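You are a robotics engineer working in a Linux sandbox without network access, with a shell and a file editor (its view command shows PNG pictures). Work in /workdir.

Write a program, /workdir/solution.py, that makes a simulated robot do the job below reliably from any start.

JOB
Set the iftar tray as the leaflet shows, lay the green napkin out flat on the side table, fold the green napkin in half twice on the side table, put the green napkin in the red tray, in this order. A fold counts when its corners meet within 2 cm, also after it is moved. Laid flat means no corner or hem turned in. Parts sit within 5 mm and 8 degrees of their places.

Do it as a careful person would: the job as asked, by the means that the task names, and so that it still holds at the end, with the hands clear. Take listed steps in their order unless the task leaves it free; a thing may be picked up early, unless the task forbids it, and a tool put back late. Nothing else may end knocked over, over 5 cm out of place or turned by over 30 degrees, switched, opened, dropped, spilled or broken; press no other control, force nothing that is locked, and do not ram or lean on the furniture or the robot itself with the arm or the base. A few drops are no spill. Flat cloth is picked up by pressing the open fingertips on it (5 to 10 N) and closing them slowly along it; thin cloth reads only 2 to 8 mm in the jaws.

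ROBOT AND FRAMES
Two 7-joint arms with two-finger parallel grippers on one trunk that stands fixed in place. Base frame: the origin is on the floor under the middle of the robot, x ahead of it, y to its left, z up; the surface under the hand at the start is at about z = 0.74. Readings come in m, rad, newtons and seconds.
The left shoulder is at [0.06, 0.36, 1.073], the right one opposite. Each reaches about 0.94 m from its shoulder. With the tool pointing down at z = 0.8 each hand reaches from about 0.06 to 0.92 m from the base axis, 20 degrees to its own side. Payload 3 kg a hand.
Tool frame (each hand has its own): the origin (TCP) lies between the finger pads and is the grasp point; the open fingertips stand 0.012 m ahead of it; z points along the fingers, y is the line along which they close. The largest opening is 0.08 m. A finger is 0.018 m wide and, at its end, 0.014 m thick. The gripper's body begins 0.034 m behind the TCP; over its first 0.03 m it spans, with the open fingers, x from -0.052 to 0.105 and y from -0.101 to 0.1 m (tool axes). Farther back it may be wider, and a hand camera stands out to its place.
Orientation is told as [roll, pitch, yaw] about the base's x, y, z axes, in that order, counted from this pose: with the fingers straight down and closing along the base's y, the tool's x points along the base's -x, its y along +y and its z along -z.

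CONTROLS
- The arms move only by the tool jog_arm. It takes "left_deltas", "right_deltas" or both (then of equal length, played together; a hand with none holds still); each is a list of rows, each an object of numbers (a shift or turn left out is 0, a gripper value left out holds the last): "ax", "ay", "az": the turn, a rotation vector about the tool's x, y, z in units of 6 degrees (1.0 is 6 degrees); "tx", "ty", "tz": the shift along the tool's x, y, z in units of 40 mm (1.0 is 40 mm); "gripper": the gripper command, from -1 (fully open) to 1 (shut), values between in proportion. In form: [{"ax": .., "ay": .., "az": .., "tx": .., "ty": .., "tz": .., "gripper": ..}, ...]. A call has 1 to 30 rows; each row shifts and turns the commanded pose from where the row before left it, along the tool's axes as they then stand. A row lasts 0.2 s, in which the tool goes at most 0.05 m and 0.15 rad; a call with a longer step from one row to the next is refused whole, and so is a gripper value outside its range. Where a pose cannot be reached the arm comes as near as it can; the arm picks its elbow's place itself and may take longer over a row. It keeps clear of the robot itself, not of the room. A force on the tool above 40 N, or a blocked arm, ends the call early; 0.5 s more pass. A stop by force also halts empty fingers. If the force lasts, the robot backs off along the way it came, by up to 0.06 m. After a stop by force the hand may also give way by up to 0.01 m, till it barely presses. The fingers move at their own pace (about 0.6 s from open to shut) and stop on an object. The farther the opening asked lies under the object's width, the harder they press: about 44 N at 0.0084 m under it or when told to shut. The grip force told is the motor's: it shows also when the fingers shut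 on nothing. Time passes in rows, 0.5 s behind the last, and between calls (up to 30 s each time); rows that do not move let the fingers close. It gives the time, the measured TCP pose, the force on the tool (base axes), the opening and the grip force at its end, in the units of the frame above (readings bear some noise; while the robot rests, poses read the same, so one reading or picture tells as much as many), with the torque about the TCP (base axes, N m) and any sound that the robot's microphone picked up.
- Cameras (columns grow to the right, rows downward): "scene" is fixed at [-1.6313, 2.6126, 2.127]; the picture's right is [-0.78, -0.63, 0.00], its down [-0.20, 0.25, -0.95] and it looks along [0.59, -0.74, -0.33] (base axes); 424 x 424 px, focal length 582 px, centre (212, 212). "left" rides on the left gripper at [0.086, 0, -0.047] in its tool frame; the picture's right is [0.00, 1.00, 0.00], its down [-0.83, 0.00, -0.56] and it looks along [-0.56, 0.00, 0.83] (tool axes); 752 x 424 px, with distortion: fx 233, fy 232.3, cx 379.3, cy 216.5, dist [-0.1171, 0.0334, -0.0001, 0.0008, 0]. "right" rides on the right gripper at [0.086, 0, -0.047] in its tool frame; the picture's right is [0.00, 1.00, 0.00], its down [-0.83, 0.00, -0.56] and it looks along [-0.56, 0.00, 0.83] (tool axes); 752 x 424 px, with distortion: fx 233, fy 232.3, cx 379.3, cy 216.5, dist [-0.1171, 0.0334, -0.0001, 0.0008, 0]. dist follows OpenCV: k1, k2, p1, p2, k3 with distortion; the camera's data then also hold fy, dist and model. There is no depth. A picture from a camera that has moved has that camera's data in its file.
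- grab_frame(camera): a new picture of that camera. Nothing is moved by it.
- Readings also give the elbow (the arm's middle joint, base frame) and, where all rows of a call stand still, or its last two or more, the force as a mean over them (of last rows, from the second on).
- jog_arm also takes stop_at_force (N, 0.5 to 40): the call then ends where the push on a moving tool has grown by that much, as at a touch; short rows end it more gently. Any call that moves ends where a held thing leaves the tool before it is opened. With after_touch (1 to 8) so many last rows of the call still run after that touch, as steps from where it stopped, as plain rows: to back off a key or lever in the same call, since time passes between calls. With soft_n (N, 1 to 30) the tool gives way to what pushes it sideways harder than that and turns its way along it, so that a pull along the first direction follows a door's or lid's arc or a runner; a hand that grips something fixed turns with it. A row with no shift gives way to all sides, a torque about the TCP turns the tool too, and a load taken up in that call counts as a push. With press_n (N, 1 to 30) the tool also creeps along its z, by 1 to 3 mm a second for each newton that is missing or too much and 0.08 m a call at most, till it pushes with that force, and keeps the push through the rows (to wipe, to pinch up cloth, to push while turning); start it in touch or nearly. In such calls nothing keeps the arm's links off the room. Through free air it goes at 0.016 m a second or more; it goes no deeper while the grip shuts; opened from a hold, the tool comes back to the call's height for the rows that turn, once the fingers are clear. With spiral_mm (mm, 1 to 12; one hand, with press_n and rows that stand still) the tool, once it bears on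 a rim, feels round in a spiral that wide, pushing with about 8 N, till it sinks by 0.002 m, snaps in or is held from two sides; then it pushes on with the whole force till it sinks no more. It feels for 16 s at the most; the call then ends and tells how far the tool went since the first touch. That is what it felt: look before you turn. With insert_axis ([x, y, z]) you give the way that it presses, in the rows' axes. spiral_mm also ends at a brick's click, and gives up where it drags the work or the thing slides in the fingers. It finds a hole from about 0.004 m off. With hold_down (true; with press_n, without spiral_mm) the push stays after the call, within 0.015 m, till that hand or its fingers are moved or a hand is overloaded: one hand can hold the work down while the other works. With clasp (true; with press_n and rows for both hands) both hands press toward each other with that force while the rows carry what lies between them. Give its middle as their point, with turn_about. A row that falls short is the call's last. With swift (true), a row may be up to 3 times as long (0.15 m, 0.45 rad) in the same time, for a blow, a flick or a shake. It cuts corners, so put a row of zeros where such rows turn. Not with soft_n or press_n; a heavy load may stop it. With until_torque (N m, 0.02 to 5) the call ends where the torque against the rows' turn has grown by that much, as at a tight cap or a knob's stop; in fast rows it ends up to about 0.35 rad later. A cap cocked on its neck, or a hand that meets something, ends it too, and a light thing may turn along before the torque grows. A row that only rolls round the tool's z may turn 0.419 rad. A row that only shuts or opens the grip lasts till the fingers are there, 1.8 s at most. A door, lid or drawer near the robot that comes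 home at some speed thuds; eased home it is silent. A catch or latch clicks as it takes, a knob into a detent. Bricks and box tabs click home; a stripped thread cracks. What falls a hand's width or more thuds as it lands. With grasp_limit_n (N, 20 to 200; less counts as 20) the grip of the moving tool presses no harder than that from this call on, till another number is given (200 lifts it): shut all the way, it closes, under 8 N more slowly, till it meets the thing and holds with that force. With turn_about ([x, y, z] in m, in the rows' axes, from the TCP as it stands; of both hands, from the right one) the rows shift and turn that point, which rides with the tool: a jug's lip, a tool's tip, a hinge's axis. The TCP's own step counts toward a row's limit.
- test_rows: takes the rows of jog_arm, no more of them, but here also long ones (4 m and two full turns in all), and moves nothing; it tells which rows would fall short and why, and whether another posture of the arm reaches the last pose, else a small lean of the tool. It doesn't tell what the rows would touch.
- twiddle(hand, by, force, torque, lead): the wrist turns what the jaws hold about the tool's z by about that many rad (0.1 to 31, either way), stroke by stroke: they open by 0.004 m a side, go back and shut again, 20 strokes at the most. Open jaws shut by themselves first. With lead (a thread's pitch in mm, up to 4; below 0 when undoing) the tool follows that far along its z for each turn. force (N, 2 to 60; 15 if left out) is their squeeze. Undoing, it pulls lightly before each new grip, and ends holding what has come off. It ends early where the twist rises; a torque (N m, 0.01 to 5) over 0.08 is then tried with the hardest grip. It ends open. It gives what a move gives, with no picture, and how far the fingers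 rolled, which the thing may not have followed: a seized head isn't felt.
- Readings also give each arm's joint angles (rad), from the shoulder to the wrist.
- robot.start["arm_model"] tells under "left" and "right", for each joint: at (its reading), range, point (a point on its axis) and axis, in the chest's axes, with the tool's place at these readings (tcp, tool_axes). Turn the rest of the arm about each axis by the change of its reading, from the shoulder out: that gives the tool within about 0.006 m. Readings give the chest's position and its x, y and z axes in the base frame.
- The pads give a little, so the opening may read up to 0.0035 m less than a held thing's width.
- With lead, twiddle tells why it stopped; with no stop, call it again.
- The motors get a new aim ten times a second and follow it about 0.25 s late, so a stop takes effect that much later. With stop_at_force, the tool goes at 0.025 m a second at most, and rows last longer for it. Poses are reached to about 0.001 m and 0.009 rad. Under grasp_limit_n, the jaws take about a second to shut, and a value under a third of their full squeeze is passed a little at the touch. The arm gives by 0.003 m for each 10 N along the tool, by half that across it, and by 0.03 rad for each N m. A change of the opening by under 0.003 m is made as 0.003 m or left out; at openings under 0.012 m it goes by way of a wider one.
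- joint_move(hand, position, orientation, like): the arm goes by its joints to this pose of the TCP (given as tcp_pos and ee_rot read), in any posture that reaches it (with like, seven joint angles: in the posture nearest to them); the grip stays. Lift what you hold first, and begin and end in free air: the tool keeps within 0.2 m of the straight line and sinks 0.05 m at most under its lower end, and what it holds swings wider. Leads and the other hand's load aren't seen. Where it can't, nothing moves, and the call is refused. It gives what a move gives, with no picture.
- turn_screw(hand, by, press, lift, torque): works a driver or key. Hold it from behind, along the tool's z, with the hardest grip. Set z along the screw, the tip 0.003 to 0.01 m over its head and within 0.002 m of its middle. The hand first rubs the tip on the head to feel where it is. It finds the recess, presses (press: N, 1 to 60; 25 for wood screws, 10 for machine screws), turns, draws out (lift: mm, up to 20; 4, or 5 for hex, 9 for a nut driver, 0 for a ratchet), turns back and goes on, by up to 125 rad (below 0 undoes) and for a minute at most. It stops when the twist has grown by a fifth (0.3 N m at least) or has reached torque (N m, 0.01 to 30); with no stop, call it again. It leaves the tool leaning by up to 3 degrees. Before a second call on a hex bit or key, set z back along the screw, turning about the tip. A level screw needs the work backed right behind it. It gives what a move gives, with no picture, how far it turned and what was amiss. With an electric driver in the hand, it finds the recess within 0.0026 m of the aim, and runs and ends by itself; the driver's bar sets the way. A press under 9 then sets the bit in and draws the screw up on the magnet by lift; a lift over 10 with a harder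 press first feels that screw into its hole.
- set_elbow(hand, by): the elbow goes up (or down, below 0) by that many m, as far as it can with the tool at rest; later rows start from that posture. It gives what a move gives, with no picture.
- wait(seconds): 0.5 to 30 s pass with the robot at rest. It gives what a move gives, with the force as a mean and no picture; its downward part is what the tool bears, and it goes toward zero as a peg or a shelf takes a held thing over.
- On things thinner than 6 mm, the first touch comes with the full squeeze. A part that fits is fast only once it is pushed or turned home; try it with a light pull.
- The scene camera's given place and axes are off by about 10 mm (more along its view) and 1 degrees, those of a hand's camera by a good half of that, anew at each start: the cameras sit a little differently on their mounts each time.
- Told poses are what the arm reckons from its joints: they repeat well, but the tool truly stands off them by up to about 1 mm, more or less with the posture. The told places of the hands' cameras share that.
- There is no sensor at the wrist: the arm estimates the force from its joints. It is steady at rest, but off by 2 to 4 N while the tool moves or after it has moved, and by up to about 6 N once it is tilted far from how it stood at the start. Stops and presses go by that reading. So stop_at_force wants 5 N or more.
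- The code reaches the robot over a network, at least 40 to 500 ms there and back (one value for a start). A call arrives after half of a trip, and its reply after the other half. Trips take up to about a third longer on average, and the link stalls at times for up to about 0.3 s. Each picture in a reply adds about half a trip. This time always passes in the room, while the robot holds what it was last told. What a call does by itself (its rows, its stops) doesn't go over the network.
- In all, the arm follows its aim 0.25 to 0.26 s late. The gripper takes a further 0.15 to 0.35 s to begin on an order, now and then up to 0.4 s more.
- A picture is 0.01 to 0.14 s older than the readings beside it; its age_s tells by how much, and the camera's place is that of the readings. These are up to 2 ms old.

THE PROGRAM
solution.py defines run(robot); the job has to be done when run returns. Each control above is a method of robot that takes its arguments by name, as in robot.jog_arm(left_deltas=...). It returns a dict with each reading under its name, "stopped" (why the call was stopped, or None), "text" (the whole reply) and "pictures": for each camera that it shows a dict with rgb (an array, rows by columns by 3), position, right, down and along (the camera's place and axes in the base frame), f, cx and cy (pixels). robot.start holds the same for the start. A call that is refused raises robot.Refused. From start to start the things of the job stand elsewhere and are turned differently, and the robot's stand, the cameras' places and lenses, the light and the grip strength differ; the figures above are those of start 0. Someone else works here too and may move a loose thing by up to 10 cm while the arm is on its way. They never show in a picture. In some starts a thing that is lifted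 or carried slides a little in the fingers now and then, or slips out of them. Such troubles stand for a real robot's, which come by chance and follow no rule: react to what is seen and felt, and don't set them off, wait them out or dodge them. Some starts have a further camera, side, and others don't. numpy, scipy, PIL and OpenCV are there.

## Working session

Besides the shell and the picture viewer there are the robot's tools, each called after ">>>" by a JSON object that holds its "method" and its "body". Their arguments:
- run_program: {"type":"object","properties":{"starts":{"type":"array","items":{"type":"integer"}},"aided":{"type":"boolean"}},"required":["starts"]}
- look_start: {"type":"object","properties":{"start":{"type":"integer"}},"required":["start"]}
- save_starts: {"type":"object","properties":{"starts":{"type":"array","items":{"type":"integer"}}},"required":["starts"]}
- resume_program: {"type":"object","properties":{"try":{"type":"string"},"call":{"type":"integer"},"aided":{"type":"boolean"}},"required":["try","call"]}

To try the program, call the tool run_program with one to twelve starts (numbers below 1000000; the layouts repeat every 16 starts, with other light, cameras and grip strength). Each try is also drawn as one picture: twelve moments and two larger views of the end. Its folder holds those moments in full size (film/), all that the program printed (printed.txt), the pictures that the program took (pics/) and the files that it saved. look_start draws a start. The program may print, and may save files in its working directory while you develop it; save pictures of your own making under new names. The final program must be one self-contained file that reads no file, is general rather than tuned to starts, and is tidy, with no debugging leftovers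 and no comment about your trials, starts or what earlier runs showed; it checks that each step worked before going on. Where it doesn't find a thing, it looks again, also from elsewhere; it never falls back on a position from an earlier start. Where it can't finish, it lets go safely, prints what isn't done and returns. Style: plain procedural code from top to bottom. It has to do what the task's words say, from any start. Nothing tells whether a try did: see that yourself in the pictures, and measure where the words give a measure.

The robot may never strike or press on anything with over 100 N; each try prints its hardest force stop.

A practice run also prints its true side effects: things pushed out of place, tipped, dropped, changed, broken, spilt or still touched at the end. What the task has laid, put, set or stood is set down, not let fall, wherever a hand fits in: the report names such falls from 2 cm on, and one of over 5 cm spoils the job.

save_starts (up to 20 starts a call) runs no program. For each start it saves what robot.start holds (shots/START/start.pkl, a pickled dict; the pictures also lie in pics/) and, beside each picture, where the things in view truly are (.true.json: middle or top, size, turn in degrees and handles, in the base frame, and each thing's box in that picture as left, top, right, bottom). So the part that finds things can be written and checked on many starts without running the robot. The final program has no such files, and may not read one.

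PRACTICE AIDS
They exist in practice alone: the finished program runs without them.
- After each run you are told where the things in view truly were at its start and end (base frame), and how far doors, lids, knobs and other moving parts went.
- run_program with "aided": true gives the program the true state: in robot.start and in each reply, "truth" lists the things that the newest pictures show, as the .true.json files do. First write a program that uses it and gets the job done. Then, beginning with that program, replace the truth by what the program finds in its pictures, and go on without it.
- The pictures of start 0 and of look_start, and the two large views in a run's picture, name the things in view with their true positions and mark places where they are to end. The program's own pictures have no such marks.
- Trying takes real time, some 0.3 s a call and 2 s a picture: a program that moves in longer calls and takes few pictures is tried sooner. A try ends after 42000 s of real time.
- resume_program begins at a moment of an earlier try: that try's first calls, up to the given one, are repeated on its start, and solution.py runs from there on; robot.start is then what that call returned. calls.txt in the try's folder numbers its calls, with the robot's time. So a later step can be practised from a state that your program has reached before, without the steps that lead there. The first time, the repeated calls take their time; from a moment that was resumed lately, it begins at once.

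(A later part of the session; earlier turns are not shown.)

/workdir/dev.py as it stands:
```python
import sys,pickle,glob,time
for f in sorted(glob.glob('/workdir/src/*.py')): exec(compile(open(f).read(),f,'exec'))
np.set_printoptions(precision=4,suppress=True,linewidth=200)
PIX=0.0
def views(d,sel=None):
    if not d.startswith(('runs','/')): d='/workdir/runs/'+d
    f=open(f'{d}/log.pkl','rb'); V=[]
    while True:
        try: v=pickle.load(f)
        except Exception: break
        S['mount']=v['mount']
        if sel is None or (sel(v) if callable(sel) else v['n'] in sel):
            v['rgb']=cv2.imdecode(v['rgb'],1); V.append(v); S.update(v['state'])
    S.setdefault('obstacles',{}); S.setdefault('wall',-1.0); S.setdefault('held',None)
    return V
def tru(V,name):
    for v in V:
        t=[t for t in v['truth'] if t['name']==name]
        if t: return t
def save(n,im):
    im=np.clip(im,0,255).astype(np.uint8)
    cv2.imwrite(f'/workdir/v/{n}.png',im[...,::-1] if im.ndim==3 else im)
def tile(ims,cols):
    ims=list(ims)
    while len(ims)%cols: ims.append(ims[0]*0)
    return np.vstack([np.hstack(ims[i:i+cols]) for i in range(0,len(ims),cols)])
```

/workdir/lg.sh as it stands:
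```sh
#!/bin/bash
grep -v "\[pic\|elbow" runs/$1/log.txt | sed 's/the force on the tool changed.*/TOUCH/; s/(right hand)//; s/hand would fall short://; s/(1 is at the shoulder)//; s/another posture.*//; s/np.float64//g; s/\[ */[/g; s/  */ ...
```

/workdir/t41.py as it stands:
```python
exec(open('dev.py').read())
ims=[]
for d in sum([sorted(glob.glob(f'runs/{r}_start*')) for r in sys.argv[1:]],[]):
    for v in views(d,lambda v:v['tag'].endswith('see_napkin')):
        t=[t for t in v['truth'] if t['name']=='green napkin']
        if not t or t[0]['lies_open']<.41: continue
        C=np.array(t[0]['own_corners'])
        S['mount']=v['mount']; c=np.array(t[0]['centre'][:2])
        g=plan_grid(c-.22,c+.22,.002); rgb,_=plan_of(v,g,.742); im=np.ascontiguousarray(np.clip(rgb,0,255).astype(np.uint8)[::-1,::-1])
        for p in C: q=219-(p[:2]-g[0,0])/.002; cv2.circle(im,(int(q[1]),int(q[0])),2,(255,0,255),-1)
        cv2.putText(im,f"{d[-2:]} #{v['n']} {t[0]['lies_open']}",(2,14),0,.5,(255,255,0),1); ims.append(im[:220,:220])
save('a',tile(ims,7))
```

>>> {"method": "run_program", "body": {"starts": [51], "aided": true}}

```text
start 51: the program ran to its end; ended at 1348 s after 1055 calls; force stops 0; side effects: none; picture: runs/109_start51/film.png
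truly, at the start (base frame, m): red tray middle [0.422, -0.032, 0.748], turned 81.0 degrees; steel coaster middle [0.473, -0.321, 0.758], turned -86.0 degrees; tea glass middle [0.585, -0.429, 0.784], turned 171.0 degrees; glass cover middle [0.567, -0.225, 0.766], turned -114.0 degrees; date bowl middle [0.366, -0.252, 0.762], turned -86.0 degrees; date middle [0.482, -0.234, 0.759], turned -19.0 degrees; green napkin middle [0.476, 0.158, 0.759], its own corners [[0.447, 0.129, 0.741], [0.393, 0.172, 0.756], [0.443, 0.205, 0.754], [0.563, 0.099, 0.743]], 27% lying open; side table top [0.625, -0.065, 0.74], turned -90.0 degrees; red tray top [0.476, -0.041, 0.744], turned 81.0 degrees; iftar tray leaflet middle [0.801, -0.1, 0.873], turned -79.0 degrees; wooden board middle [0.446, -0.281, 0.745], turned -86.0 degrees
truly, at the end (base frame, m): red tray middle [0.422, -0.032, 0.748], turned 81.0 degrees; steel coaster middle [0.333, 0.034, 0.752], turned -26.0 degrees; tea glass middle [0.333, 0.035, 0.792], turned -129.0 degrees; glass cover middle [0.333, 0.034, 0.846], turned -69.0 degrees; date bowl middle [0.32, -0.062, 0.756], turned -38.0 degrees; date middle [0.324, -0.041, 0.757], turned -10.0 degrees; date middle [0.32, -0.062, 0.757], turned -8.0 degrees; date middle [0.318, -0.081, 0.757], turned -9.0 degrees; green napkin middle [0.487, 0.363, 0.742], its own corners [[0.332, 0.448, 0.741], [0.631, 0.388, 0.742], [0.637, 0.215, 0.744], [0.331, 0.245, 0.746]], 78% lying open; side table top [0.625, -0.065, 0.74], turned -90.0 degrees; red tray top [0.476, -0.041, 0.744], turned 81.0 degrees; wooden board middle [0.446, -0.281, 0.745], turned -86.0 degrees
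```

```bash
cd /workdir; ./lg.sh 109_start51 | head -90
```

```text
 joints swung [0.43 -0.02 0.64 2.28 -0.39 1.26 -0.65] [0.15 -0.58 -0.21 2.68 -0.13 1.03 -0.48] [0.09 0.29 1.39] [-0.04 -0.39 1.38]
 joints swung [-0.35 -0.3 -0.26 2.44 -0.09 0.99 -1.34] [0.64 -0.07 0.39 2.34 -0.38 1.24 -0.65] [0.04 0.38 1.4 ] [0.08 -0.3 1.39]
room 49 [0.4222 -0.0317 81.5448] ((0.216), (0.5535430804539447)) -0.6764569195460552 [(0.21600000000000003, 0.5535000000000001)] [([0.422, -0.032, 0.748], 81.0)]
survey cove 0.43 [0.566 -0.224 0.767] e[-1 1 1] 0/0 | bowl 0.60 [0.365 -0.252 0.761] e[-1 0 -1] 1/0 | coas 0.50 [0.474 -0.321 0.754] e[1 0 -4] 1/0 | date 0.54 [0.265 -0.239 0.749] e[0 -1 0] 2/180 y-1 | date 0.54 [0.272 -0.335 0.748] e[0 -1 -1] 5/180 y-2 | date 0.48 [0.481 -0.234 0.759] e[-1 0 0] 4/0 y2 | glas 0.45 [0.586 -0.428 0.783] e[1 1 -1] 1/0
 fit take 1 coas 0.50 [0.473 -0.322 0.758] e[0 -1 0] 0/0
 fit take 2 coas 0.50 [0.473 -0.322 0.758] e[0 -1 0] 0/0
 fingers call 68 t 78.0 94 None [0.4735 -0.3217 0.7668] [59.9 0.1 -0.4] F [1.4 -0.9 1. ] gap 0.0588 22.5
 fit bring_to_seat 1 coas 0.36 [0.333 0.035 0.796] e[0 0 0] 0/0
 fingers call 78 t 88.1 112 None [0.3344 0.034 0.7609] [119.9 -0.1 -0.1] F [-0.7 -0.7 1.2] gap 0.0748 0.0
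 fit look_closer 2 coas 0.51 [0.335 0.034 0.752] e[1 0 0] 0/0
SET 1 call 85
TRUE coas [-0.6 0.2] z0.752 t0
 fit take 1 glas 0.44 [0.585 -0.431 0.784] e[0 -2 0] 0/0
 fit take 2 glas 0.44 [0.585 -0.431 0.784] e[0 -2 0] 0/0
 fingers call 92 t 106.1 136 None [0.5853 -0.4313 0.8158] [45. 0. 0.2] F [1.4 -2.6 -0.2] gap 0.0561 22.3
 fit bring_to_seat 1 glas 0.27 [0.334 0.033 0.836] e[1 -1 0] 0/1
 fit check_seat 1 coas 0.45 [0.334 0.035 0.752] e[0 1 0] 0/0
 fingers call 102 t 117.2 155 None [0.3336 0.0335 0.8226] [105. -0.1 0.1] F [0. -2.2 1.7] gap 0.0721 0.0
 fit look_closer 2 glas 0.37 [0.332 0.034 0.792] e[-1 -1 0] 0/0
SET 2 call 109
TRUE coas [-0.7 1.2] z0.752 t0 | glas [0.3 1.4] z0.792 t0
 fit take 1 cove 0.48 [0.567 -0.225 0.767] e[0 0 1] 0/0
 fit take 2 cove 0.48 [0.567 -0.225 0.767] e[0 0 1] 0/0
 fingers call 116 t 135.6 180 None [0.5671 -0.2248 0.7824] [59.8 0.1 0.1] F [-0.2 -1.3 1. ] gap 0.015 22.1
 fit bring_to_seat 1 cove 0.29 [0.332 0.033 0.889] e[0 0 0] 0/0
 fit check_seat 1 glas 0.34 [0.333 0.033 0.792] e[0 -2 0] 0/0
 fingers call 126 t 145.7 200 None [0.3336 0.0352 0.8619] [104.9 -0.3 0.3] F [-0.9 -2.2 1. ] gap 0.0309 0.0
 fit look_closer 2 cove 0.47 [0.334 0.034 0.846] e[1 -1 0] 0/0
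SET 3 call 133
TRUE cove [0.3 1.4] z0.846 t0 | coas [-0.7 1.2] z0.752 t0 | glas [0.3 1.4] z0.792 t0
 joints swung [-0.35 -0.3 -0.26 2.44 -0.09 0.99 -1.34] [1.39 0.2 -0.3 2.13 -0.31 1.23 -0.59] [0.04 0.38 1.4 ] [0.11 -0.23 1.37]
 fit take 1 bowl 0.52 [0.366 -0.254 0.763] e[0 -2 1] 0/0
 fit take 2 bowl 0.52 [0.366 -0.254 0.763] e[0 -2 1] 0/0
 fingers call 141 t 167.7 228 None [0.3943 -0.2835 0.7756] [45.2 11.1 11.5] F [1.5 -2.1 -1. ] gap 0.0027 27.1
 fit bring_to_seat 1 bowl 0.37 [0.32 -0.063 0.801] e[-1 0 -1] 0/1
 fingers call 151 t 177.4 252 None [0.3606 -0.0641 0.7714] [89.7 0.1 15.9] F [0.3 -1. 0.5] gap 0.0187 0.0
 fit look_closer 2 bowl 0.57 [0.322 -0.065 0.757] e[1 -1 1] 0/0
SET 3 call 158
TRUE cove [0.3 1.4] z0.846 t0 | bowl [-1.4 -2.2] z0.756 t0 | coas [-0.7 1.2] z0.752 t0 | glas [0.3 1.4] z0.792 t0
 fit take 1 bowl 0.59 [0.322 -0.066 0.757] e[1 -2 1] 0/0
 fit take 2 bowl 0.59 [0.322 -0.066 0.757] e[1 -2 1] 0/0
 fingers call 165 t 196.0 276 None [0.3625 -0.0654 0.7696] [90. -0.2 16.2] F [0.2 -2. 1. ] gap 0.0027 26.8
 fit bring_to_seat 1 bowl 0.34 [0.319 -0.063 0.801] e[-1 0 -1] 0/0
 fingers call 175 t 204.0 295 None [0.3602 -0.0627 0.7704] [90.1 -0.1 16.1] F [0.3 -1.3 0.4] gap 0.0187 0.0
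 fit look_closer 2 bowl 0.57 [0.321 -0.064 0.757] e[1 -2 1] 0/0
SET 4 call 182
TRUE cove [0.3 1.4] z0.846 t0 | bowl [0.4 -0.9] z0.756 t0 | coas [-0.7 1.2] z0.752 t0 | glas [0.3 1.4] z0.792 t0
 fit take 1 date 0.43 [0.48 -0.243 0.767] e[-2 -9 8] 15/0 y-16
 fit take 2 date 0.36 [0.482 -0.235 0.759] e[0 -1 0] 0/0 y0
 fingers call 189 t 222.0 319 None [0.4821 -0.235 0.7673] [72.5 -0.2 0.2] F [0.4 0.4 -0.2] gap 0.033 17.5
 fit check_seat 1 bowl 0.58 [0.321 -0.064 0.757] e[1 -2 1] 0/0
 fingers call 199 t 232.3 342 None [0.3202 -0.0625 0.7755] [81.3 -0.2 0.2] F [1.4 -1. 0.6] gap 0.0388 0.0
 fit dates_in_bowl 2 date 0.51 [0.32 -0.063 0.757] e[0 -1 0] 0/0 y0
 fit dates_in_bowl 2 date 0.19 [0.32 -0.087 0.757] e[0 -25 0] 0/0 y6
 fit dates_in_bowl 2 date 0.18 [0.325 -0.044 0.757] e[5 18 0] 0/0 y-9
 fit dates_in_bowl 2 date 0.19 [0.318 -0.087 0.757] e[-2 -25 0] 0/0 y-4
SET 5 call 206
TRUE cove [0.3 1.4] z0.846 t0 | bowl [0.4 -0.9] z0.756 t0 | coas [-0.7 1.2] z0.752 t0 | date [0.4 -0.9] z0.757 t0 y1 | glas [0.3 1.4] z0.792 t0
 fit take 1 date 0.47 [0.262 -0.239 0.759] e[-3 -1 10] 0/180 y0
 fit take 2 date 0.48 [0.265 -0.238 0.749] e[0 0 0] 0/180 y4
 fingers call 213 t 254.0 371 None [0.2685 -0.237 0.7558] [9.8 -4.7 27.5] F [-0.7 0.6 2.3] gap 0.0333 16.8
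 fit check_seat 1 bowl 0.57 [0.321 -0.063 0.757] e[1 -1 1] 0/0
 fingers call 223 t 268.7 408 None [0.3234 -0.0463 0.7838] [82. 15.7 -2.4] F [-0.5 -2.9 -0.2] gap 0.0391 0.1
 fit dates_in_bowl 2 date 0.41 [0.321 -0.063 0.757] e[1 -1 0] 0/0 y1
 fit dates_in_bowl 2 date 0.33 [0.324 -0.041 0.757] e[0 0 0] 0/180 y3
 fit dates_in_bowl 2 date 0.23 [0.315 -0.085 0.757] e[-5 -23 0] 0/0 y-6
 fit dates_in_bowl 2 date 0.23 [0.315 -0.085 0.757] e[-5 -23 0] 0/0 y-6
SET 6 call 230
TRUE cove [0.3 1.4] z0.846 t0 | bowl [0.4 -0.9] z0.756 t0 | coas [-0.7 1.2] z0.752 t0 | date [21.8 -1.6] z0.757 t180 y-1 | date [0.4 -0.9] z0.757 t0 y1 | glas [0.3 1.4] z0.792 t0
 fit take 1 date 0.43 [0.271 -0.334 0.749] e[-1 0 0] 0/180 y-1
 fit take 2 date 0.43 [0.271 -0.334 0.749] e[-1 0 0] 0/180 y-1
 fingers call 237 t 294.5 444 None [0.2719 -0.3335 0.7567] [33.8 -21.1 31.7] F [0.3 -0.9 0.6] gap 0.0316 16.4
 fingers call 246 t 304.4 465 None [0.4891 -0.3179 0.7673] [63.8 -34. 16.8] F [-0.2 1.4 2.9] gap 0.0374 0.1
 fit look_closer 2 date 0.48 [0.489 -0.318 0.759] e[0 0 0] 0/180 y0
SET 6 call 253
TRUE cove [0.3 1.4] z0.846 t0 | bowl [0.4 -0.9] z0.756 t0 | coas [-0.7 1.2] z0.752 t0 | date [21.8 -1.6] z0.757 t180 y-1 | date [0.4 -0.9] z0.757 t0 y1 | glas [0.3 1.4] z0.792 t0
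 joints swung [-0.35 -0.3 -0.27 2.44 -0.09 0.99 -1.34] [0.59 0.06 -0.35 2.29 -0.34 1.23 -0.54] [0.04 0.38 1.4 ] [0.16 -0.33 1.38]
 fit look_closer 2 date 0.51 [0.489 -0.318 0.759] e[0 0 0] 0/180 y4
 fit take 1 date 0.49 [0.487 -0.321 0.763] e[-2 -3 4] 13/180 y10
 fit take 2 date 0.43 [0.489 -0.318 0.759] e[0 0 0] 0/180 y0
 fingers call 271 t 333.3 504 None [0.4891 -0.3184 0.7672] [34.3 0.3 -0.1] F [-0.7 -1.5 0.8] gap 0.033 16.2
 fit check_seat 1 bowl 0.61 [0.321 -0.064 0.757] e[1 -2 1] 0/0
 fingers call 281 t 346.9 538 None [0.3178 -0.0811 0.7838] [81.4 0.4 0.1] F [-0.5 -0.3 1.5] gap 0.0391 0.1
 fit dates_in_bowl 2 date 0.40 [0.318 -0.082 0.757] e[0 -1 0] 0/180 y2
 fit dates_in_bowl 2 date 0.38 [0.32 -0.063 0.757] e[0 -1 0] 0/0 y2
 fit dates_in_bowl 2 date 0.34 [0.324 -0.042 0.757] e[0 -1 0] 0/180 y1
SET 7 call 288
TRUE cove [0.3 1.4] z0.846 t0 | bowl [0.4 -0.9] z0.756 t0 | coas [-0.7 1.2] z0.752 t0 | date [21.8 -1.6] z0.757 t180 y-1 | date [0.4 -0.9] z0.757 t0 y1 | date [-18.7 -1.9] z0.757 t180 y0 | glas [0.3 1.4] z0.792 t0
see_napkin call 295 t 361.4: [0.48 0.3058] -> {..}
 area 0.257 1 [0.479 0.142 71.565] [203. 176.] [37. 40. 85. 13.] blunt 74 flat 0 folded 0 TRUE open 0.27 top 0.798 dist [59, 70, 77, 119, 160, 185]
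```

```bash
cd /workdir; sed -n 112,139p src/i_air.py; sed -n 1,125p src/j_cloth.py
```

```text
            seen = np.array([corner_pixels(view, place[None])[0] for view in views]) - pixels[:, i]
            return np.r_[(seen * np.sqrt(np.maximum(weights[:, i, None, None], 0))).ravel(), 0.2 * (place - places[i]) / limit]

        order = np.argsort(-weights.sum(0))[:keep]
        places = np.array([least_squares(misses, places[i], args=(i,), x_scale=limit, max_nfev=4).x for i in order])
    corners, _, wings = wing_axes(places)
    return list(zip(weights.sum(0)[order], corners, wings))


def lowest_tip(views, top):
    """The lowest corner of the napkin that hangs from top, the way from it into the cloth and its plane's heading, or None."""
    hull = hull_of(views, top - [0.15, 0.15, 0.46], top + [0.15, 0.15, -0.12], 0.006)
    if len(hull) < 50:
        return None
    tip = hull[hull[:, 2] < hull[:, 2].min() + 0.01].mean(0)
    for _ in range(2):
        way = unit(hull[np.linalg.norm(hull - tip, axis=1) < 0.06].mean(0) - tip)
        ends = []
        for view in views:
            here, beyond = project(view, [tip, tip - 0.01 * way])
            pixels = np.argwhere(cloth_pixels(view))[:, ::-1] - here
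            ends.append(here + pixels[(pixels @ unit(beyond - here) - 0.6 * np.linalg.norm(pixels, axis=1)).argmax()])
        tip = least_squares(lambda p: np.ravel([project(view, p) for view in views]) - np.ravel(ends), tip, loss="cauchy", f_scale=4).x
    section = hull[np.abs(np.linalg.norm(hull - tip, axis=1) - 0.04) < 0.008]
    if len(section) < 5:
        return None
    way = unit(section.mean(0) - tip)
    return tip - 0.006 * way, way, heading(np.linalg.eigh(np.cov(section[:, :2].T))[1][:, 1])


# ---------------------------------------------------------------- handling cloth

NAPKIN_TURNS = 30     # how often the napkin is looked at and worked on, at most
PINCH_GAP = 0.04
PINCH_Z = TABLE_Z + TIP + 0.005
# Stances of a pair of hands: the yaw against their way and the pitch, of the left and of the right one.
FACING = ((90, -25), (-90, -12))
FACING_FLIPPED = ((-90, 25), (-90, -12))
ALIKE = ((-90, 0), (-90, 0))
# Ways of drawing hanging cloth down onto the table: distance still to go, height, and the hands' roll.
FLAT_LAY = ((0.29, 0.32, 20), (0.25, 0.28, 20), (0.12, 0.13, 20), (0.03, 0.045, 20), (0.0, 0.03, 20))
HALF_LAY = ((0.23, 0.18, 25), (0.22, 0.15, 25), (0.18, 0.138, 25), (0.145, 0.128, 25), (0.1, 0.11, 25),
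            (0.055, 0.08, 20), (0.02, 0.045, 12), (0.0, 0.028, 5))
# The arc of the second fold: degrees gone, height gained, and the hand's roll.
SWING = ((0, 0, 0), (30, 0.04, 0), (60, 0.051, 0), (80, 0.058, 12), (100, 0.05, 25), (140, 0.035, 22), (160, 0.018, 20), (180, 0, 10))
SWING_BEYOND = 0.003
# The folded napkin's way: part of the way to the tray and height; then distance beyond the middle of its place, and height.
BRUSH = ((0.15, 0.885), (0.35, 0.868), (0.55, 0.85), (0.75, 0.82), (1, 0.805))
OVER_RIM = ((-0.08, 0.805), (-0.03, 0.785), (0.03, 0.775), (0.048, 0.774))


def holds_cloth(hand):
    return 0.0011 < gap(hand) < 0.012


def shut_on_cloth(hand):
    jog({hand: [{"gripper": grip_value(0.022)}, {"gripper": 1.0}, {}]}, grasp_limit_n=200)
    return holds_cloth(hand)


def hover(hand, place, axes):
    """Bring the open fingers over a place on the napkin, and make sure that it still lies under both."""
    travel(hand, (place + 0.05 * UP, axes), 0.86, PINCH_GAP)
    view = look(hand)
    tips = [raised(place[:2] + side * 0.027 * axes[:2, 1] + 0.007 * circle(8), place[2] - TIP) for side in (1, -1)]
    require(sample(cloth_pixels(view), project(view, tips)).mean(1).min() > 0.8, "the napkin is no longer where it was seen")


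def pinch(poses):
    """Press the open fingertips on the cloth, close them along it and lift a little."""
    for hand in poses:
        hover(hand, *poses[hand])
    follow({hand: [(place + rise * UP, axes) for rise in (0.012, 0.005, 0.0)] for hand, (place, axes) in poses.items()}, step=0.015)
    closing = [{"gripper": grip_value(opening)} for opening in (0.033, 0.026, 0.019, 0.012, 0.0)]
    jog({hand: [{}] * 4 + closing + [{}] for hand in poses}, press_n=7, grasp_limit_n=200)
    follow({hand: [(place + 0.02 * UP, axes)] for hand, (place, axes) in poses.items()}, step=0.007)
    require(all(holds_cloth(hand) for hand in poses), "the pinch took no cloth")


def rolled(axes, way, roll):
    """The axes with the wrist leaned along way."""
    return turn(np.cross(UP, at(way, 0)), roll) @ axes


def pair(middle, way, span, z, stance, roll=0.0):
    """Poses of both hands, span apart on a line across way."""
    return {hand: (at(middle - side * left_of(way) * span / 2, z), rolled(attitude(heading(way) + yaw, pitch), way, roll))
            for hand, side, (yaw, pitch) in zip(HANDS, (1, -1), stance)}


def laying(end, span, stance, profile):
    """The steps of both hands along a profile, with less roll where an upright hand's wrist would have to bend back too far."""
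    steps = []
    for back, height, most in profile:
        for roll in np.linspace(most, 0, 11):
            poses = pair(end - back * TOWARD_ROBOT, TOWARD_ROBOT, span, TABLE_Z + height, stance, roll)
            if stance != ALIKE or all(wrist_of(hand, *poses[hand])[2] > -17 for hand in HANDS):
                break
        steps.append(poses)
    return steps


def free_around(points):
    """How far these places on the table keep from its edges, the tray and the leaflet."""
    front, left = S["table"]
    beyond = np.vstack([np.abs(within(S["tray"], points)) - TRAY_HALF, np.abs(within(S["leaflet"], points) - [0, 0.1]) - [0.215, 0.1]])
    apart = np.linalg.norm(np.maximum(beyond, 0), axis=1) + np.minimum(beyond.max(1), 0)
    return min(points[:, 0].min() - front, left - points[:, 1].max(), apart.min())


def best_end(width, span, stance, profile):
    """Where beside the tray a lay of cloth of this width should end, to leave cloth and arms the most room."""
    swept = np.array(list(itertools.product(np.linspace(0, profile[0][0] + 0.01, 7), np.linspace(-width / 2, width / 2, 7))))

    def room(end):
        steps = laying(end, span, stance, (profile[0], profile[-1])) + [pair(end + [0.05, 0], TOWARD_ROBOT, 0.24, PINCH_Z, ALIKE)]
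        reach = min(reach_margin(hand, *poses[hand]) for poses in steps for hand in HANDS)
        return min(free_around(end + swept), reach + 0.015, 0.04) + 0.1 * reach - 0.05 * end[1]

    def passes_tray(end):
        low = np.linspace(profile[-1], np.add(profile[-1], (0.18, 0, 0)), 7)
        return all(clearance(*poses["right"], PINCH_GAP) > 0.008 for poses in laying(end, span + 0.04, stance, low))

    ends = sorted(plan_grid([0.25, S["tray"][1] + 0.2], [0.46, S["tray"][1] + 0.46], 0.0125).reshape(-1, 2), key=room, reverse=True)
    return next(filter(passes_tray, ends), ends[0])


def flat_end():
    return best_end(0.32, 0.267, FACING, FLAT_LAY)


def let_go(hand, opening, shift):
    """Open the fingers a little, draw them off the cloth by shift, and rise."""
    set_fingers(hand, opening)
    place, axes = pose(hand)
    follow({hand: [(place + at(shift, 0.03), axes), (place + at(shift, 0.05), axes), in_reach(hand, at(place, 0.96), axes)]}, step=0.025)


# ---------------------------------------------------------------- spreading the napkin

HANGING = np.array([0.5, 0.18])       # where both hands can work on the napkin in the air
HANGING_Z = 1.36
WING_GAP = 0.038
# Where to pinch it first: from a corner along the hem and inward, and what that is worth.
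PINCH_SPOTS = ((0.057, 0.027, 0), (0.044, 0.027, -0.04), (0.057, 0.057, -0.15), (0.087, 0.027, -0.15), (0.087, 0.057, -0.3))


def watching(aside):
    """The right hand's pose for looking at the hanging napkin, so many degrees round it."""
    return at(HANGING + 0.2 * direction(aside - 81), 1.12), attitude(100 + aside, -65)


def grips_on(hand, napkin):
```

```bash
cd /workdir; ./lg.sh 109_start51 | sed -n '90,200p' | grep -v "^ joints\|^ fingers" | cut -c1-220 | head -70; python t41.py 109_start51 2>&1 | tail -3
```

```text
 area 0.257 1 [0.479 0.142 71.565] [203. 176.] [37. 40. 85. 13.] blunt 74 flat 0 folded 0 TRUE open 0.27 top 0.798 dist [59, 70, 77, 119, 160, 185]
pinch call 305 t 380.8: {..} -> None
 call 305 t 380.8 606 None [0.5308 0.1484 0.7737] [176.4 0.1 0.2] F [0.4 -1.5 -1.3] gap 0.0017 44.7
lift_napkin call 307 t 386.4: right {..} -> True
 napkin [[0.512, 0.233, 0.956], [0.519, 0.171, 0.829], [0.515, 0.167, 0.895], [0.496, 0.151, 1.098]] 0.11 1.161
lowest_tip call 324 t 405.9: [..] [0.5215 0.1982 1.5499] -> (array([0.5139, 0.2135, 1.245 ]), array([0.1872, -0.2544, 0.9488]), (-177.860181910431))
 napkin [[0.482, 0.266, 1.38], [0.515, 0.214, 1.246], [0.511, 0.207, 1.31], [0.493, 0.205, 1.506]] 0.11 1.571
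 shut left left [6 0 -18] gap 0.0017 right [35 20 32] gap 0.0017 span 0.289
take_lowest_corner call 335 t 424.1: -> None
 napkin [[0.541, 0.312, 1.051], [0.498, 0.305, 1.347], [0.503, 0.355, 1.079], [0.494, 0.243, 0.921]] 0.17 1.347
 rel [[15, 42, -278], [-6, 0, 16], [-45, 33, -255], [39, -34, -411]]
 cands 0.62 [-39 28 -251] h16 e8; 0.61 [-39 29 -252] h15 e8; 0.60 [-39 28 -251] h16 e9; 0.57 [-38 27 -251] h17 e10;
 chosen cost 0.38 yaw 84 final 90 [-39 28 -251] askew 0 sense 1
 shut right left [6 0 -16] gap 0.0017 right [13 43 3] gap 0.0 span 0.244
 rel [[15, 40, -278], [-6, 0, 16], [-42, 32, -257], [37, -35, -412]]
 cands 0.58 [-42 32 -256] h18 e1; 0.55 [-42 34 -256] h18 e1; 0.52 [-42 32 -255] h16 e2; 0.51 [-41 30 -255] h18 e3;
 chosen cost 0.33 yaw 87 final 90 [-42 32 -256] askew 5 sense 1
 shut right left [6 0 -16] gap 0.0017 right [14 -1 -3] gap 0.0017 span 0.249
take_side_corner call 443 t 550.9: -> 90
 napkin [[0.454, 0.243, 1.096], [0.5, 0.174, 1.376], [0.465, 0.155, 1.101], [0.545, 0.208, 0.949]] 0.14 1.376
lay_flat call 450 t 565.8: 90 -> None
 napkin [[0.607, 0.362, 0.741], [0.327, 0.464, 0.763], [0.339, 0.214, 0.741], [0.645, 0.229, 0.741]] 0.79 0.763
see_napkin call 457 t 579.5: [0.48 0.3558] -> {..}
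 area 0.774 1 [0.484 0.358 2.437] [311. 269.] [60. 7. 11. 7.] blunt 17 flat 0 folded 0 TRUE open 0.79 top 0.763 dist [138, 251, 298, 306, 306, 396]
pinch call 467 t 595.5: {..} -> None
 call 467 t 595.5 1569 None [0.3747 0.2738 0.7726] [1.5 -0.1 0.3] F [-1.2 -1.2 0.8] gap 0.0017 45.6
lift_napkin call 469 t 599.6: right {..} -> True
 napkin [[0.452, 0.279, 0.901], [0.398, 0.262, 0.929], [0.417, 0.294, 1.083], [0.485, 0.318, 0.912]] 0.11 1.158
lowest_tip call 486 t 620.3: [..] [0.5203 0.1992 1.55 ] -> (array([0.5292, 0.2025, 1.2688]), array([0.0704, 0.0645, 0.9954]), (119.47814369713699))
 napkin [[0.566, 0.179, 1.319], [0.517, 0.135, 1.343], [0.517, 0.18, 1.495], [0.565, 0.215, 1.33]] 0.11 1.567
 shut left left [-29 -11 27] gap 0.0024 right [47 -15 24] gap 0.0017 span 0.265
take_lowest_corner call 498 t 643.7: -> None
 napkin [[0.507, 0.274, 1.294], [0.466, 0.351, 1.052], [0.469, 0.282, 0.962], [0.559, 0.317, 1.14]] 0.1 1.342
 rel [[27, -8, -36], [-61, -23, -276], [12, -13, -368], [8, 70, -187]]
 cands 0.36 [-36 75 -268] h-83 e92; 0.36 [-32 74 -267] h-86 e89; 0.35 [-32 74 -267] h-88 e90; 0.34 [-36 74 -269] h-76 e93;
 chosen cost 0.24 yaw -177 final -90 [-36 75 -268] askew 0 sense -1
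 shut right left [-22 -3 38] gap 0.0024 right [25 -29 25] gap 0.0 span 0.265
 rel [[26, -7, -37], [-65, -20, -276], [10, -15, -369], [-5, 63, -188]]
 cands 0.30 [-23 77 -269] h-95 e84;
 chosen cost -0.27 yaw -202 final -90 [-31 72 -269] askew 0 sense 1
 shut right left [-22 -3 37] gap 0.0024 right [18 -1 25] gap 0.0024 span 0.266
take_side_corner call 607 t 768.4: -> -90
 napkin [[0.481, 0.19, 1.323], [0.495, 0.147, 1.087], [0.516, 0.203, 0.991], [0.471, 0.123, 1.17]] 0.09 1.372
lay_flat call 614 t 787.0: -90 -> None
 napkin [[0.339, 0.482, 0.741], [0.361, 0.226, 0.741], [0.578, 0.256, 0.741], [0.417, 0.415, 0.742]] 0.58 0.775
see_napkin call 620 t 796.1: [0.48 0.3558] -> {..}
 area 0.567 1 [0.438 0.38 -85.601] [285. 249.] [13. 93. 14. 5.] blunt 34 flat 0 folded 0 TRUE open 0.58 top 0.775 dist [102, 197, 219, 226, 256, 328]
pinch call 631 t 815.2: {..} -> None
 call 631 t 815.2 2605 None [0.5085 0.2779 0.7727] [99.5 11.7 2.1] F [-0.8 -0.4 -2.1] gap 0.0017 45.0
lift_napkin call 633 t 818.7: right {..} -> True
 napkin [[0.492, 0.377, 0.889], [0.541, 0.286, 0.918], [0.478, 0.292, 1.085], [0.548, 0.328, 0.911]] 0.11 1.154
lowest_tip call 650 t 839.2: [..] [0.521 0.2 1.5496] -> (array([0.4964, 0.236 , 1.2544]), array([-0.2303, -0.1245, 0.9651]), (127.88944983494554))
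 napkin [[0.509, 0.246, 1.303], [0.55, 0.154, 1.335], [0.508, 0.161, 1.504], [0.564, 0.201, 1.327]] 0.11 1.564
 shut left left [0 -13 18] gap 0.0017 right [47 -15 3] gap 0.0017 span 0.281
take_lowest_corner call 662 t 858.1: -> None
 napkin [[0.476, 0.278, 1.303], [0.511, 0.345, 1.029], [0.469, 0.297, 0.951], [0.545, 0.318, 1.13]] 0.1 1.336
 rel [[12, -33, -27], [-37, 25, -303], [2, -28, -380], [10, 48, -201]]
 cands 0.70 [-3 68 -291] h-73 e57; 0.69 [2 68 -292] h-120 e59; 0.67 [-5 69 -290] h-71 e56; 0.65 [-3 68 -291] h-74 e56;
 chosen cost -0.70 yaw -187 final -90 [-3 68 -291] askew 0 sense 1
 shut right left [-10 -34 27] gap 0.0017 right [28 -38 21] gap 0.0 span 0.284
 rel [[11, -32, -28], [-39, 23, -303], [6, -24, -380], [5, 48, -202]]
 cands 0.68 [3 64 -292] h-126 e60; 0.67 [-3 64 -291] h-82 e56; 0.66 [-7 66 -292] h-82 e55; 0.65 [7 65 -290] h-127 e63;
 chosen cost -0.67 yaw -178 final -90 [-3 64 -291] askew 0 sense 1
 shut right left [-11 -33 27] gap 0.0017 right [26 -16 34] gap 0.002 span 0.283
take_side_corner call 771 t 976.2: -> -90
 napkin [[0.488, 0.212, 1.333], [0.51, 0.174, 1.061], [0.521, 0.218, 0.981], [0.502, 0.137, 1.157]] 0.08 1.366
lay_flat call 778 t 992.5: -90 -> None
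 napkin [[0.381, 0.497, 0.746], [0.376, 0.2, 0.741], [0.589, 0.24, 0.741], [0.436, 0.442, 0.741]] 0.65 0.766
see_napkin call 784 t 1000.9: [0.48 0.3558] -> {..}
 area 0.641 1 [0.452 0.353 -87.584] [294. 252.] [32. 78. 4. 9.] blunt 42 flat 0 folded 0 TRUE open 0.65 top 0.766 dist [77, 216, 249, 253, 297, 330]
    return _nx.concatenate(arrs, 0, dtype=dtype, casting=casting)
           ~~~~~~~~~~~~~~~^^^^^^^^^^^^^^^^^^^^^^^^^^^^^^^^^^^^^^^
ValueError: need at least one array to concatenate
```

```bash
cd /workdir; ./lg.sh 109_start51 | sed -n '160,260p' | grep -v "^ joints\|^ fingers" | cut -c1-220 | tail -42; cat t41.py
```

```text
 call 795 t 1023.5 3433 None [0.5436 0.2952 0.7728] [10.8 3.9 -21.2] F [-0.2 -3.7 -0.1] gap 0.002 22.8
lift_napkin call 797 t 1027.2: right {..} -> True
 napkin [[0.487, 0.36, 0.881], [0.583, 0.311, 0.909], [0.529, 0.352, 1.096], [0.534, 0.354, 0.91]] 0.11 1.154
lowest_tip call 814 t 1048.2: [..] [0.5193 0.1983 1.5503] -> (array([0.5015, 0.2049, 1.2226]), array([-0.2087, -0.3543, 0.9115]), (151.09938380857832))
 napkin [[0.463, 0.23, 1.235], [0.563, 0.166, 1.288], [0.521, 0.24, 1.53], [0.465, 0.239, 1.333]] 0.12 1.568
 shut left left [46 -6 -17] gap 0.0017 right [-3 11 68] gap 0.002 span 0.31
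take_lowest_corner call 825 t 1064.8: -> None
 napkin [[0.469, 0.332, 1.349], [0.478, 0.322, 1.044], [0.453, 0.296, 0.95], [0.506, 0.354, 1.112]] 0.09 1.35
 rel [[-42, -11, 18], [-32, -9, -287], [-29, -38, -381], [-42, 30, -222]]
 cands 0.35 [-14 29 -286] h-119 e41; 0.33 [-13 30 -286] h-114 e43; 0.33 [-14 29 -285] h-116 e42;
 chosen cost 0.00 yaw -170 final -90 [21 20 -280] askew -10 sense 1
 shut right left [41 -11 -19] gap 0.0017 right [20 -69 9] gap 0.0 span 0.266
 rel [[-41, -11, 17], [-32, -11, -288], [-31, -38, -382], [-44, 24, -222]]
 cands
 chosen cost 0.54 yaw -168 final -90 [-13 29 -286] askew -30 sense -1
 shut right left [40 -12 -19] gap 0.0017 right [22 -5 33] gap 0.002 span 0.272
take_side_corner call 934 t 1179.1: -> -90
 napkin [[0.537, 0.2, 1.379], [0.522, 0.207, 1.074], [0.521, 0.227, 0.979], [0.55, 0.156, 1.142]] 0.08 1.379
lay_flat call 941 t 1195.5: -90 -> None
 napkin [[0.337, 0.506, 0.741], [0.368, 0.212, 0.741], [0.552, 0.233, 0.741], [0.475, 0.526, 0.741]] 0.71 0.769
see_napkin call 947 t 1203.8: [0.48 0.3558] -> {..}
 area 0.703 1 [0.424 0.369 -80.633] [301. 237.] [2. 32. 15. 12.] blunt 19 flat 0 folded 0 TRUE open 0.71 top 0.769 dist [139, 185, 295, 302, 331, 347]
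pinch call 958 t 1222.7: {..} -> None
 call 958 t 1222.7 4117 None [0.475 0.2593 0.7728] [95.3 -0.4 0.1] F [0.9 -3.1 -1.3] gap 0.0017 44.6
lift_napkin call 960 t 1226.2: right {..} -> True
 napkin [[0.387, 0.326, 0.854], [0.516, 0.292, 0.967], [0.485, 0.302, 1.049], [0.462, 0.358, 0.894]] 0.12 1.157
lowest_tip call 977 t 1246.6: [..] [0.5185 0.2012 1.5507] -> (array([0.4546, 0.2327, 1.2554]), array([0.2451, -0.0182, 0.9693]), (60.67570255746296))
 napkin [[0.441, 0.21, 1.267], [0.553, 0.17, 1.384], [0.544, 0.195, 1.47], [0.511, 0.249, 1.312]] 0.12 1.563
 shut left left [33 5 -1] gap 0.0017 right [64 -33 60] gap 0.0017 span 0.283
take_lowest_corner call 988 t 1264.9: -> None
 napkin [[0.484, 0.326, 1.331], [0.461, 0.303, 1.026], [0.46, 0.224, 0.93], [0.47, 0.33, 1.081]] 0.11 1.331
 rel [[-31, -3, 0], [-23, -22, -305], [31, -58, -404], [-42, -23, -249]]
 cands 0.55 [-46 -20 -255] h59 e8; 0.54 [-45 -21 -254] h61 e6; 0.53 [-46 -20 -254] h60 e7; 0.51 [-47 -19 -253] h57 e7;
 chosen cost -0.55 yaw 41 final 90 [-46 -20 -255] askew 0 sense 1
 shut right left [32 -3 0] gap 0.0017 right [11 0 -2] gap 0.0017 span 0.245
take_side_corner call 1041 t 1317.4: -> 90
 napkin [[0.478, 0.157, 1.36], [0.474, 0.168, 1.054], [0.558, 0.157, 0.955], [0.477, 0.151, 1.107]] 0.1 1.36
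lay_flat call 1048 t 1334.4: 90 -> None
 napkin [[0.332, 0.448, 0.741], [0.631, 0.388, 0.742], [0.637, 0.215, 0.744], [0.331, 0.245, 0.746]] 0.78 0.758
see_napkin call 1055 t 1348.2: [0.48 0.3558] -> {..}
 area 0.770 1 [0.484 0.352 -4.118] [316. 246.] [21. 9. 17. 4.] blunt 21 flat 0 folded 0 TRUE open 0.78 top 0.758 dist [173, 203, 304, 307, 332, 383]
EXC Enough() [('main', 2301), ('_go', 2306), ('see_to_napkin', 2121), ('spread', 2296), ('limit', 2295)]
exec(open('dev.py').read())
ims=[]
for d in sum([sorted(glob.glob(f'runs/{r}_start*')) for r in sys.argv[1:]],[]):
    for v in views(d,lambda v:v['tag'].endswith('see_napkin')):
        t=[t for t in v['truth'] if t['name']=='green napkin']
        if not t or t[0]['lies_open']<.41: continue
        C=np.array(t[0]['own_corners'])
        S['mount']=v['mount']; c=np.array(t[0]['centre'][:2])
        g=plan_grid(c-.22,c+.22,.002); rgb,_=plan_of(v,g,.742); im=np.ascontiguousarray(np.clip(rgb,0,255).astype(np.uint8)[::-1,::-1])
        for p in C: q=219-(p[:2]-g[0,0])/.002; cv2.circle(im,(int(q[1]),int(q[0])),2,(255,0,255),-1)
        cv2.putText(im,f"{d[-2:]} #{v['n']} {t[0]['lies_open']}",(2,14),0,.5,(255,255,0),1); ims.append(im[:220,:220])
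save('a',tile(ims,7))
```

View /workdir/runs/109_start51/film.png

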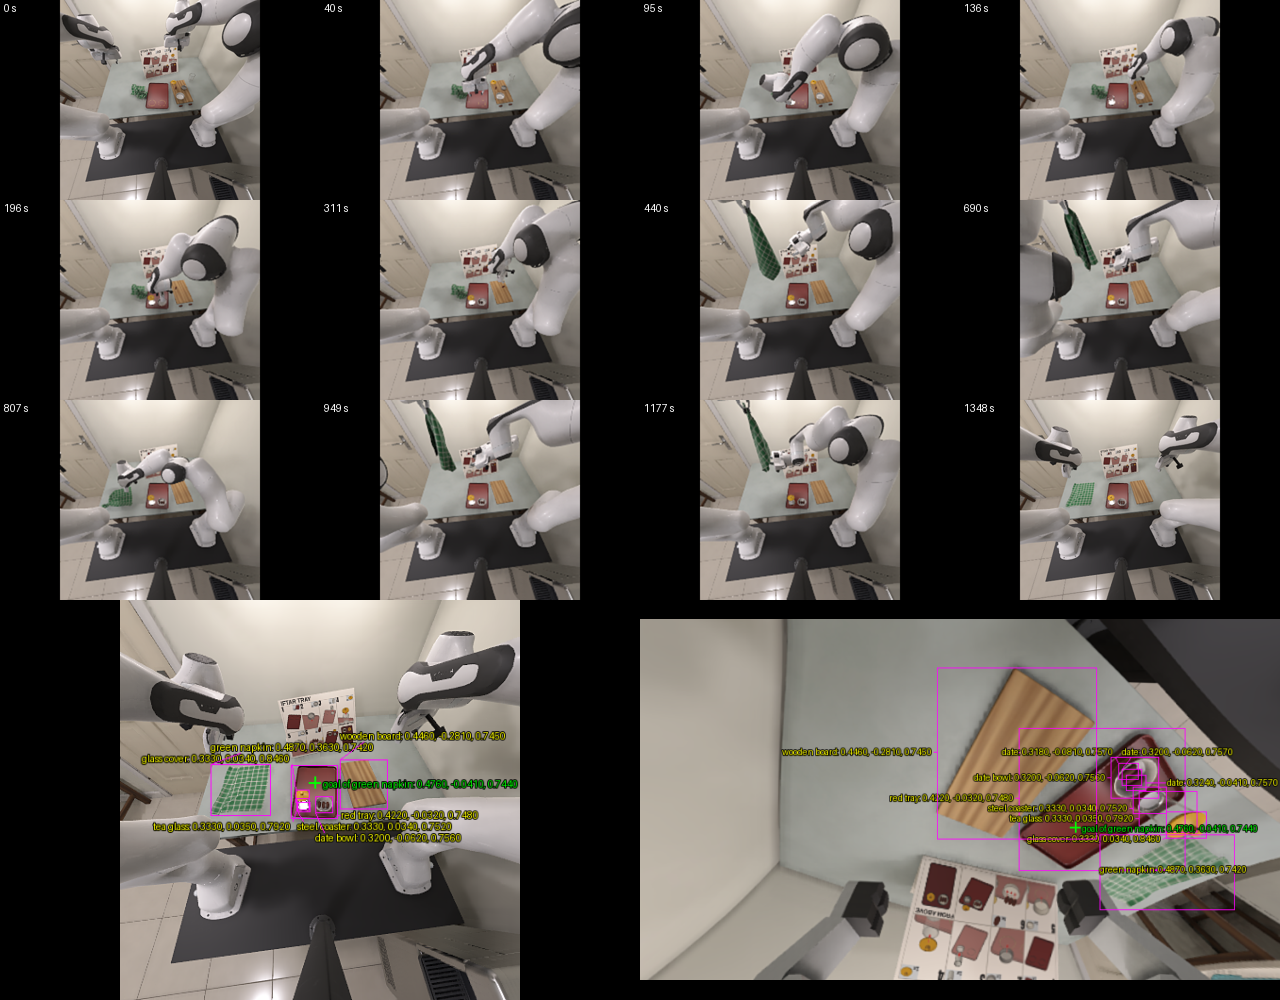

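```bash
cd /workdir; python t41.py 109 092 093 2>&1 | tail -3
```

```text
(no output)
```

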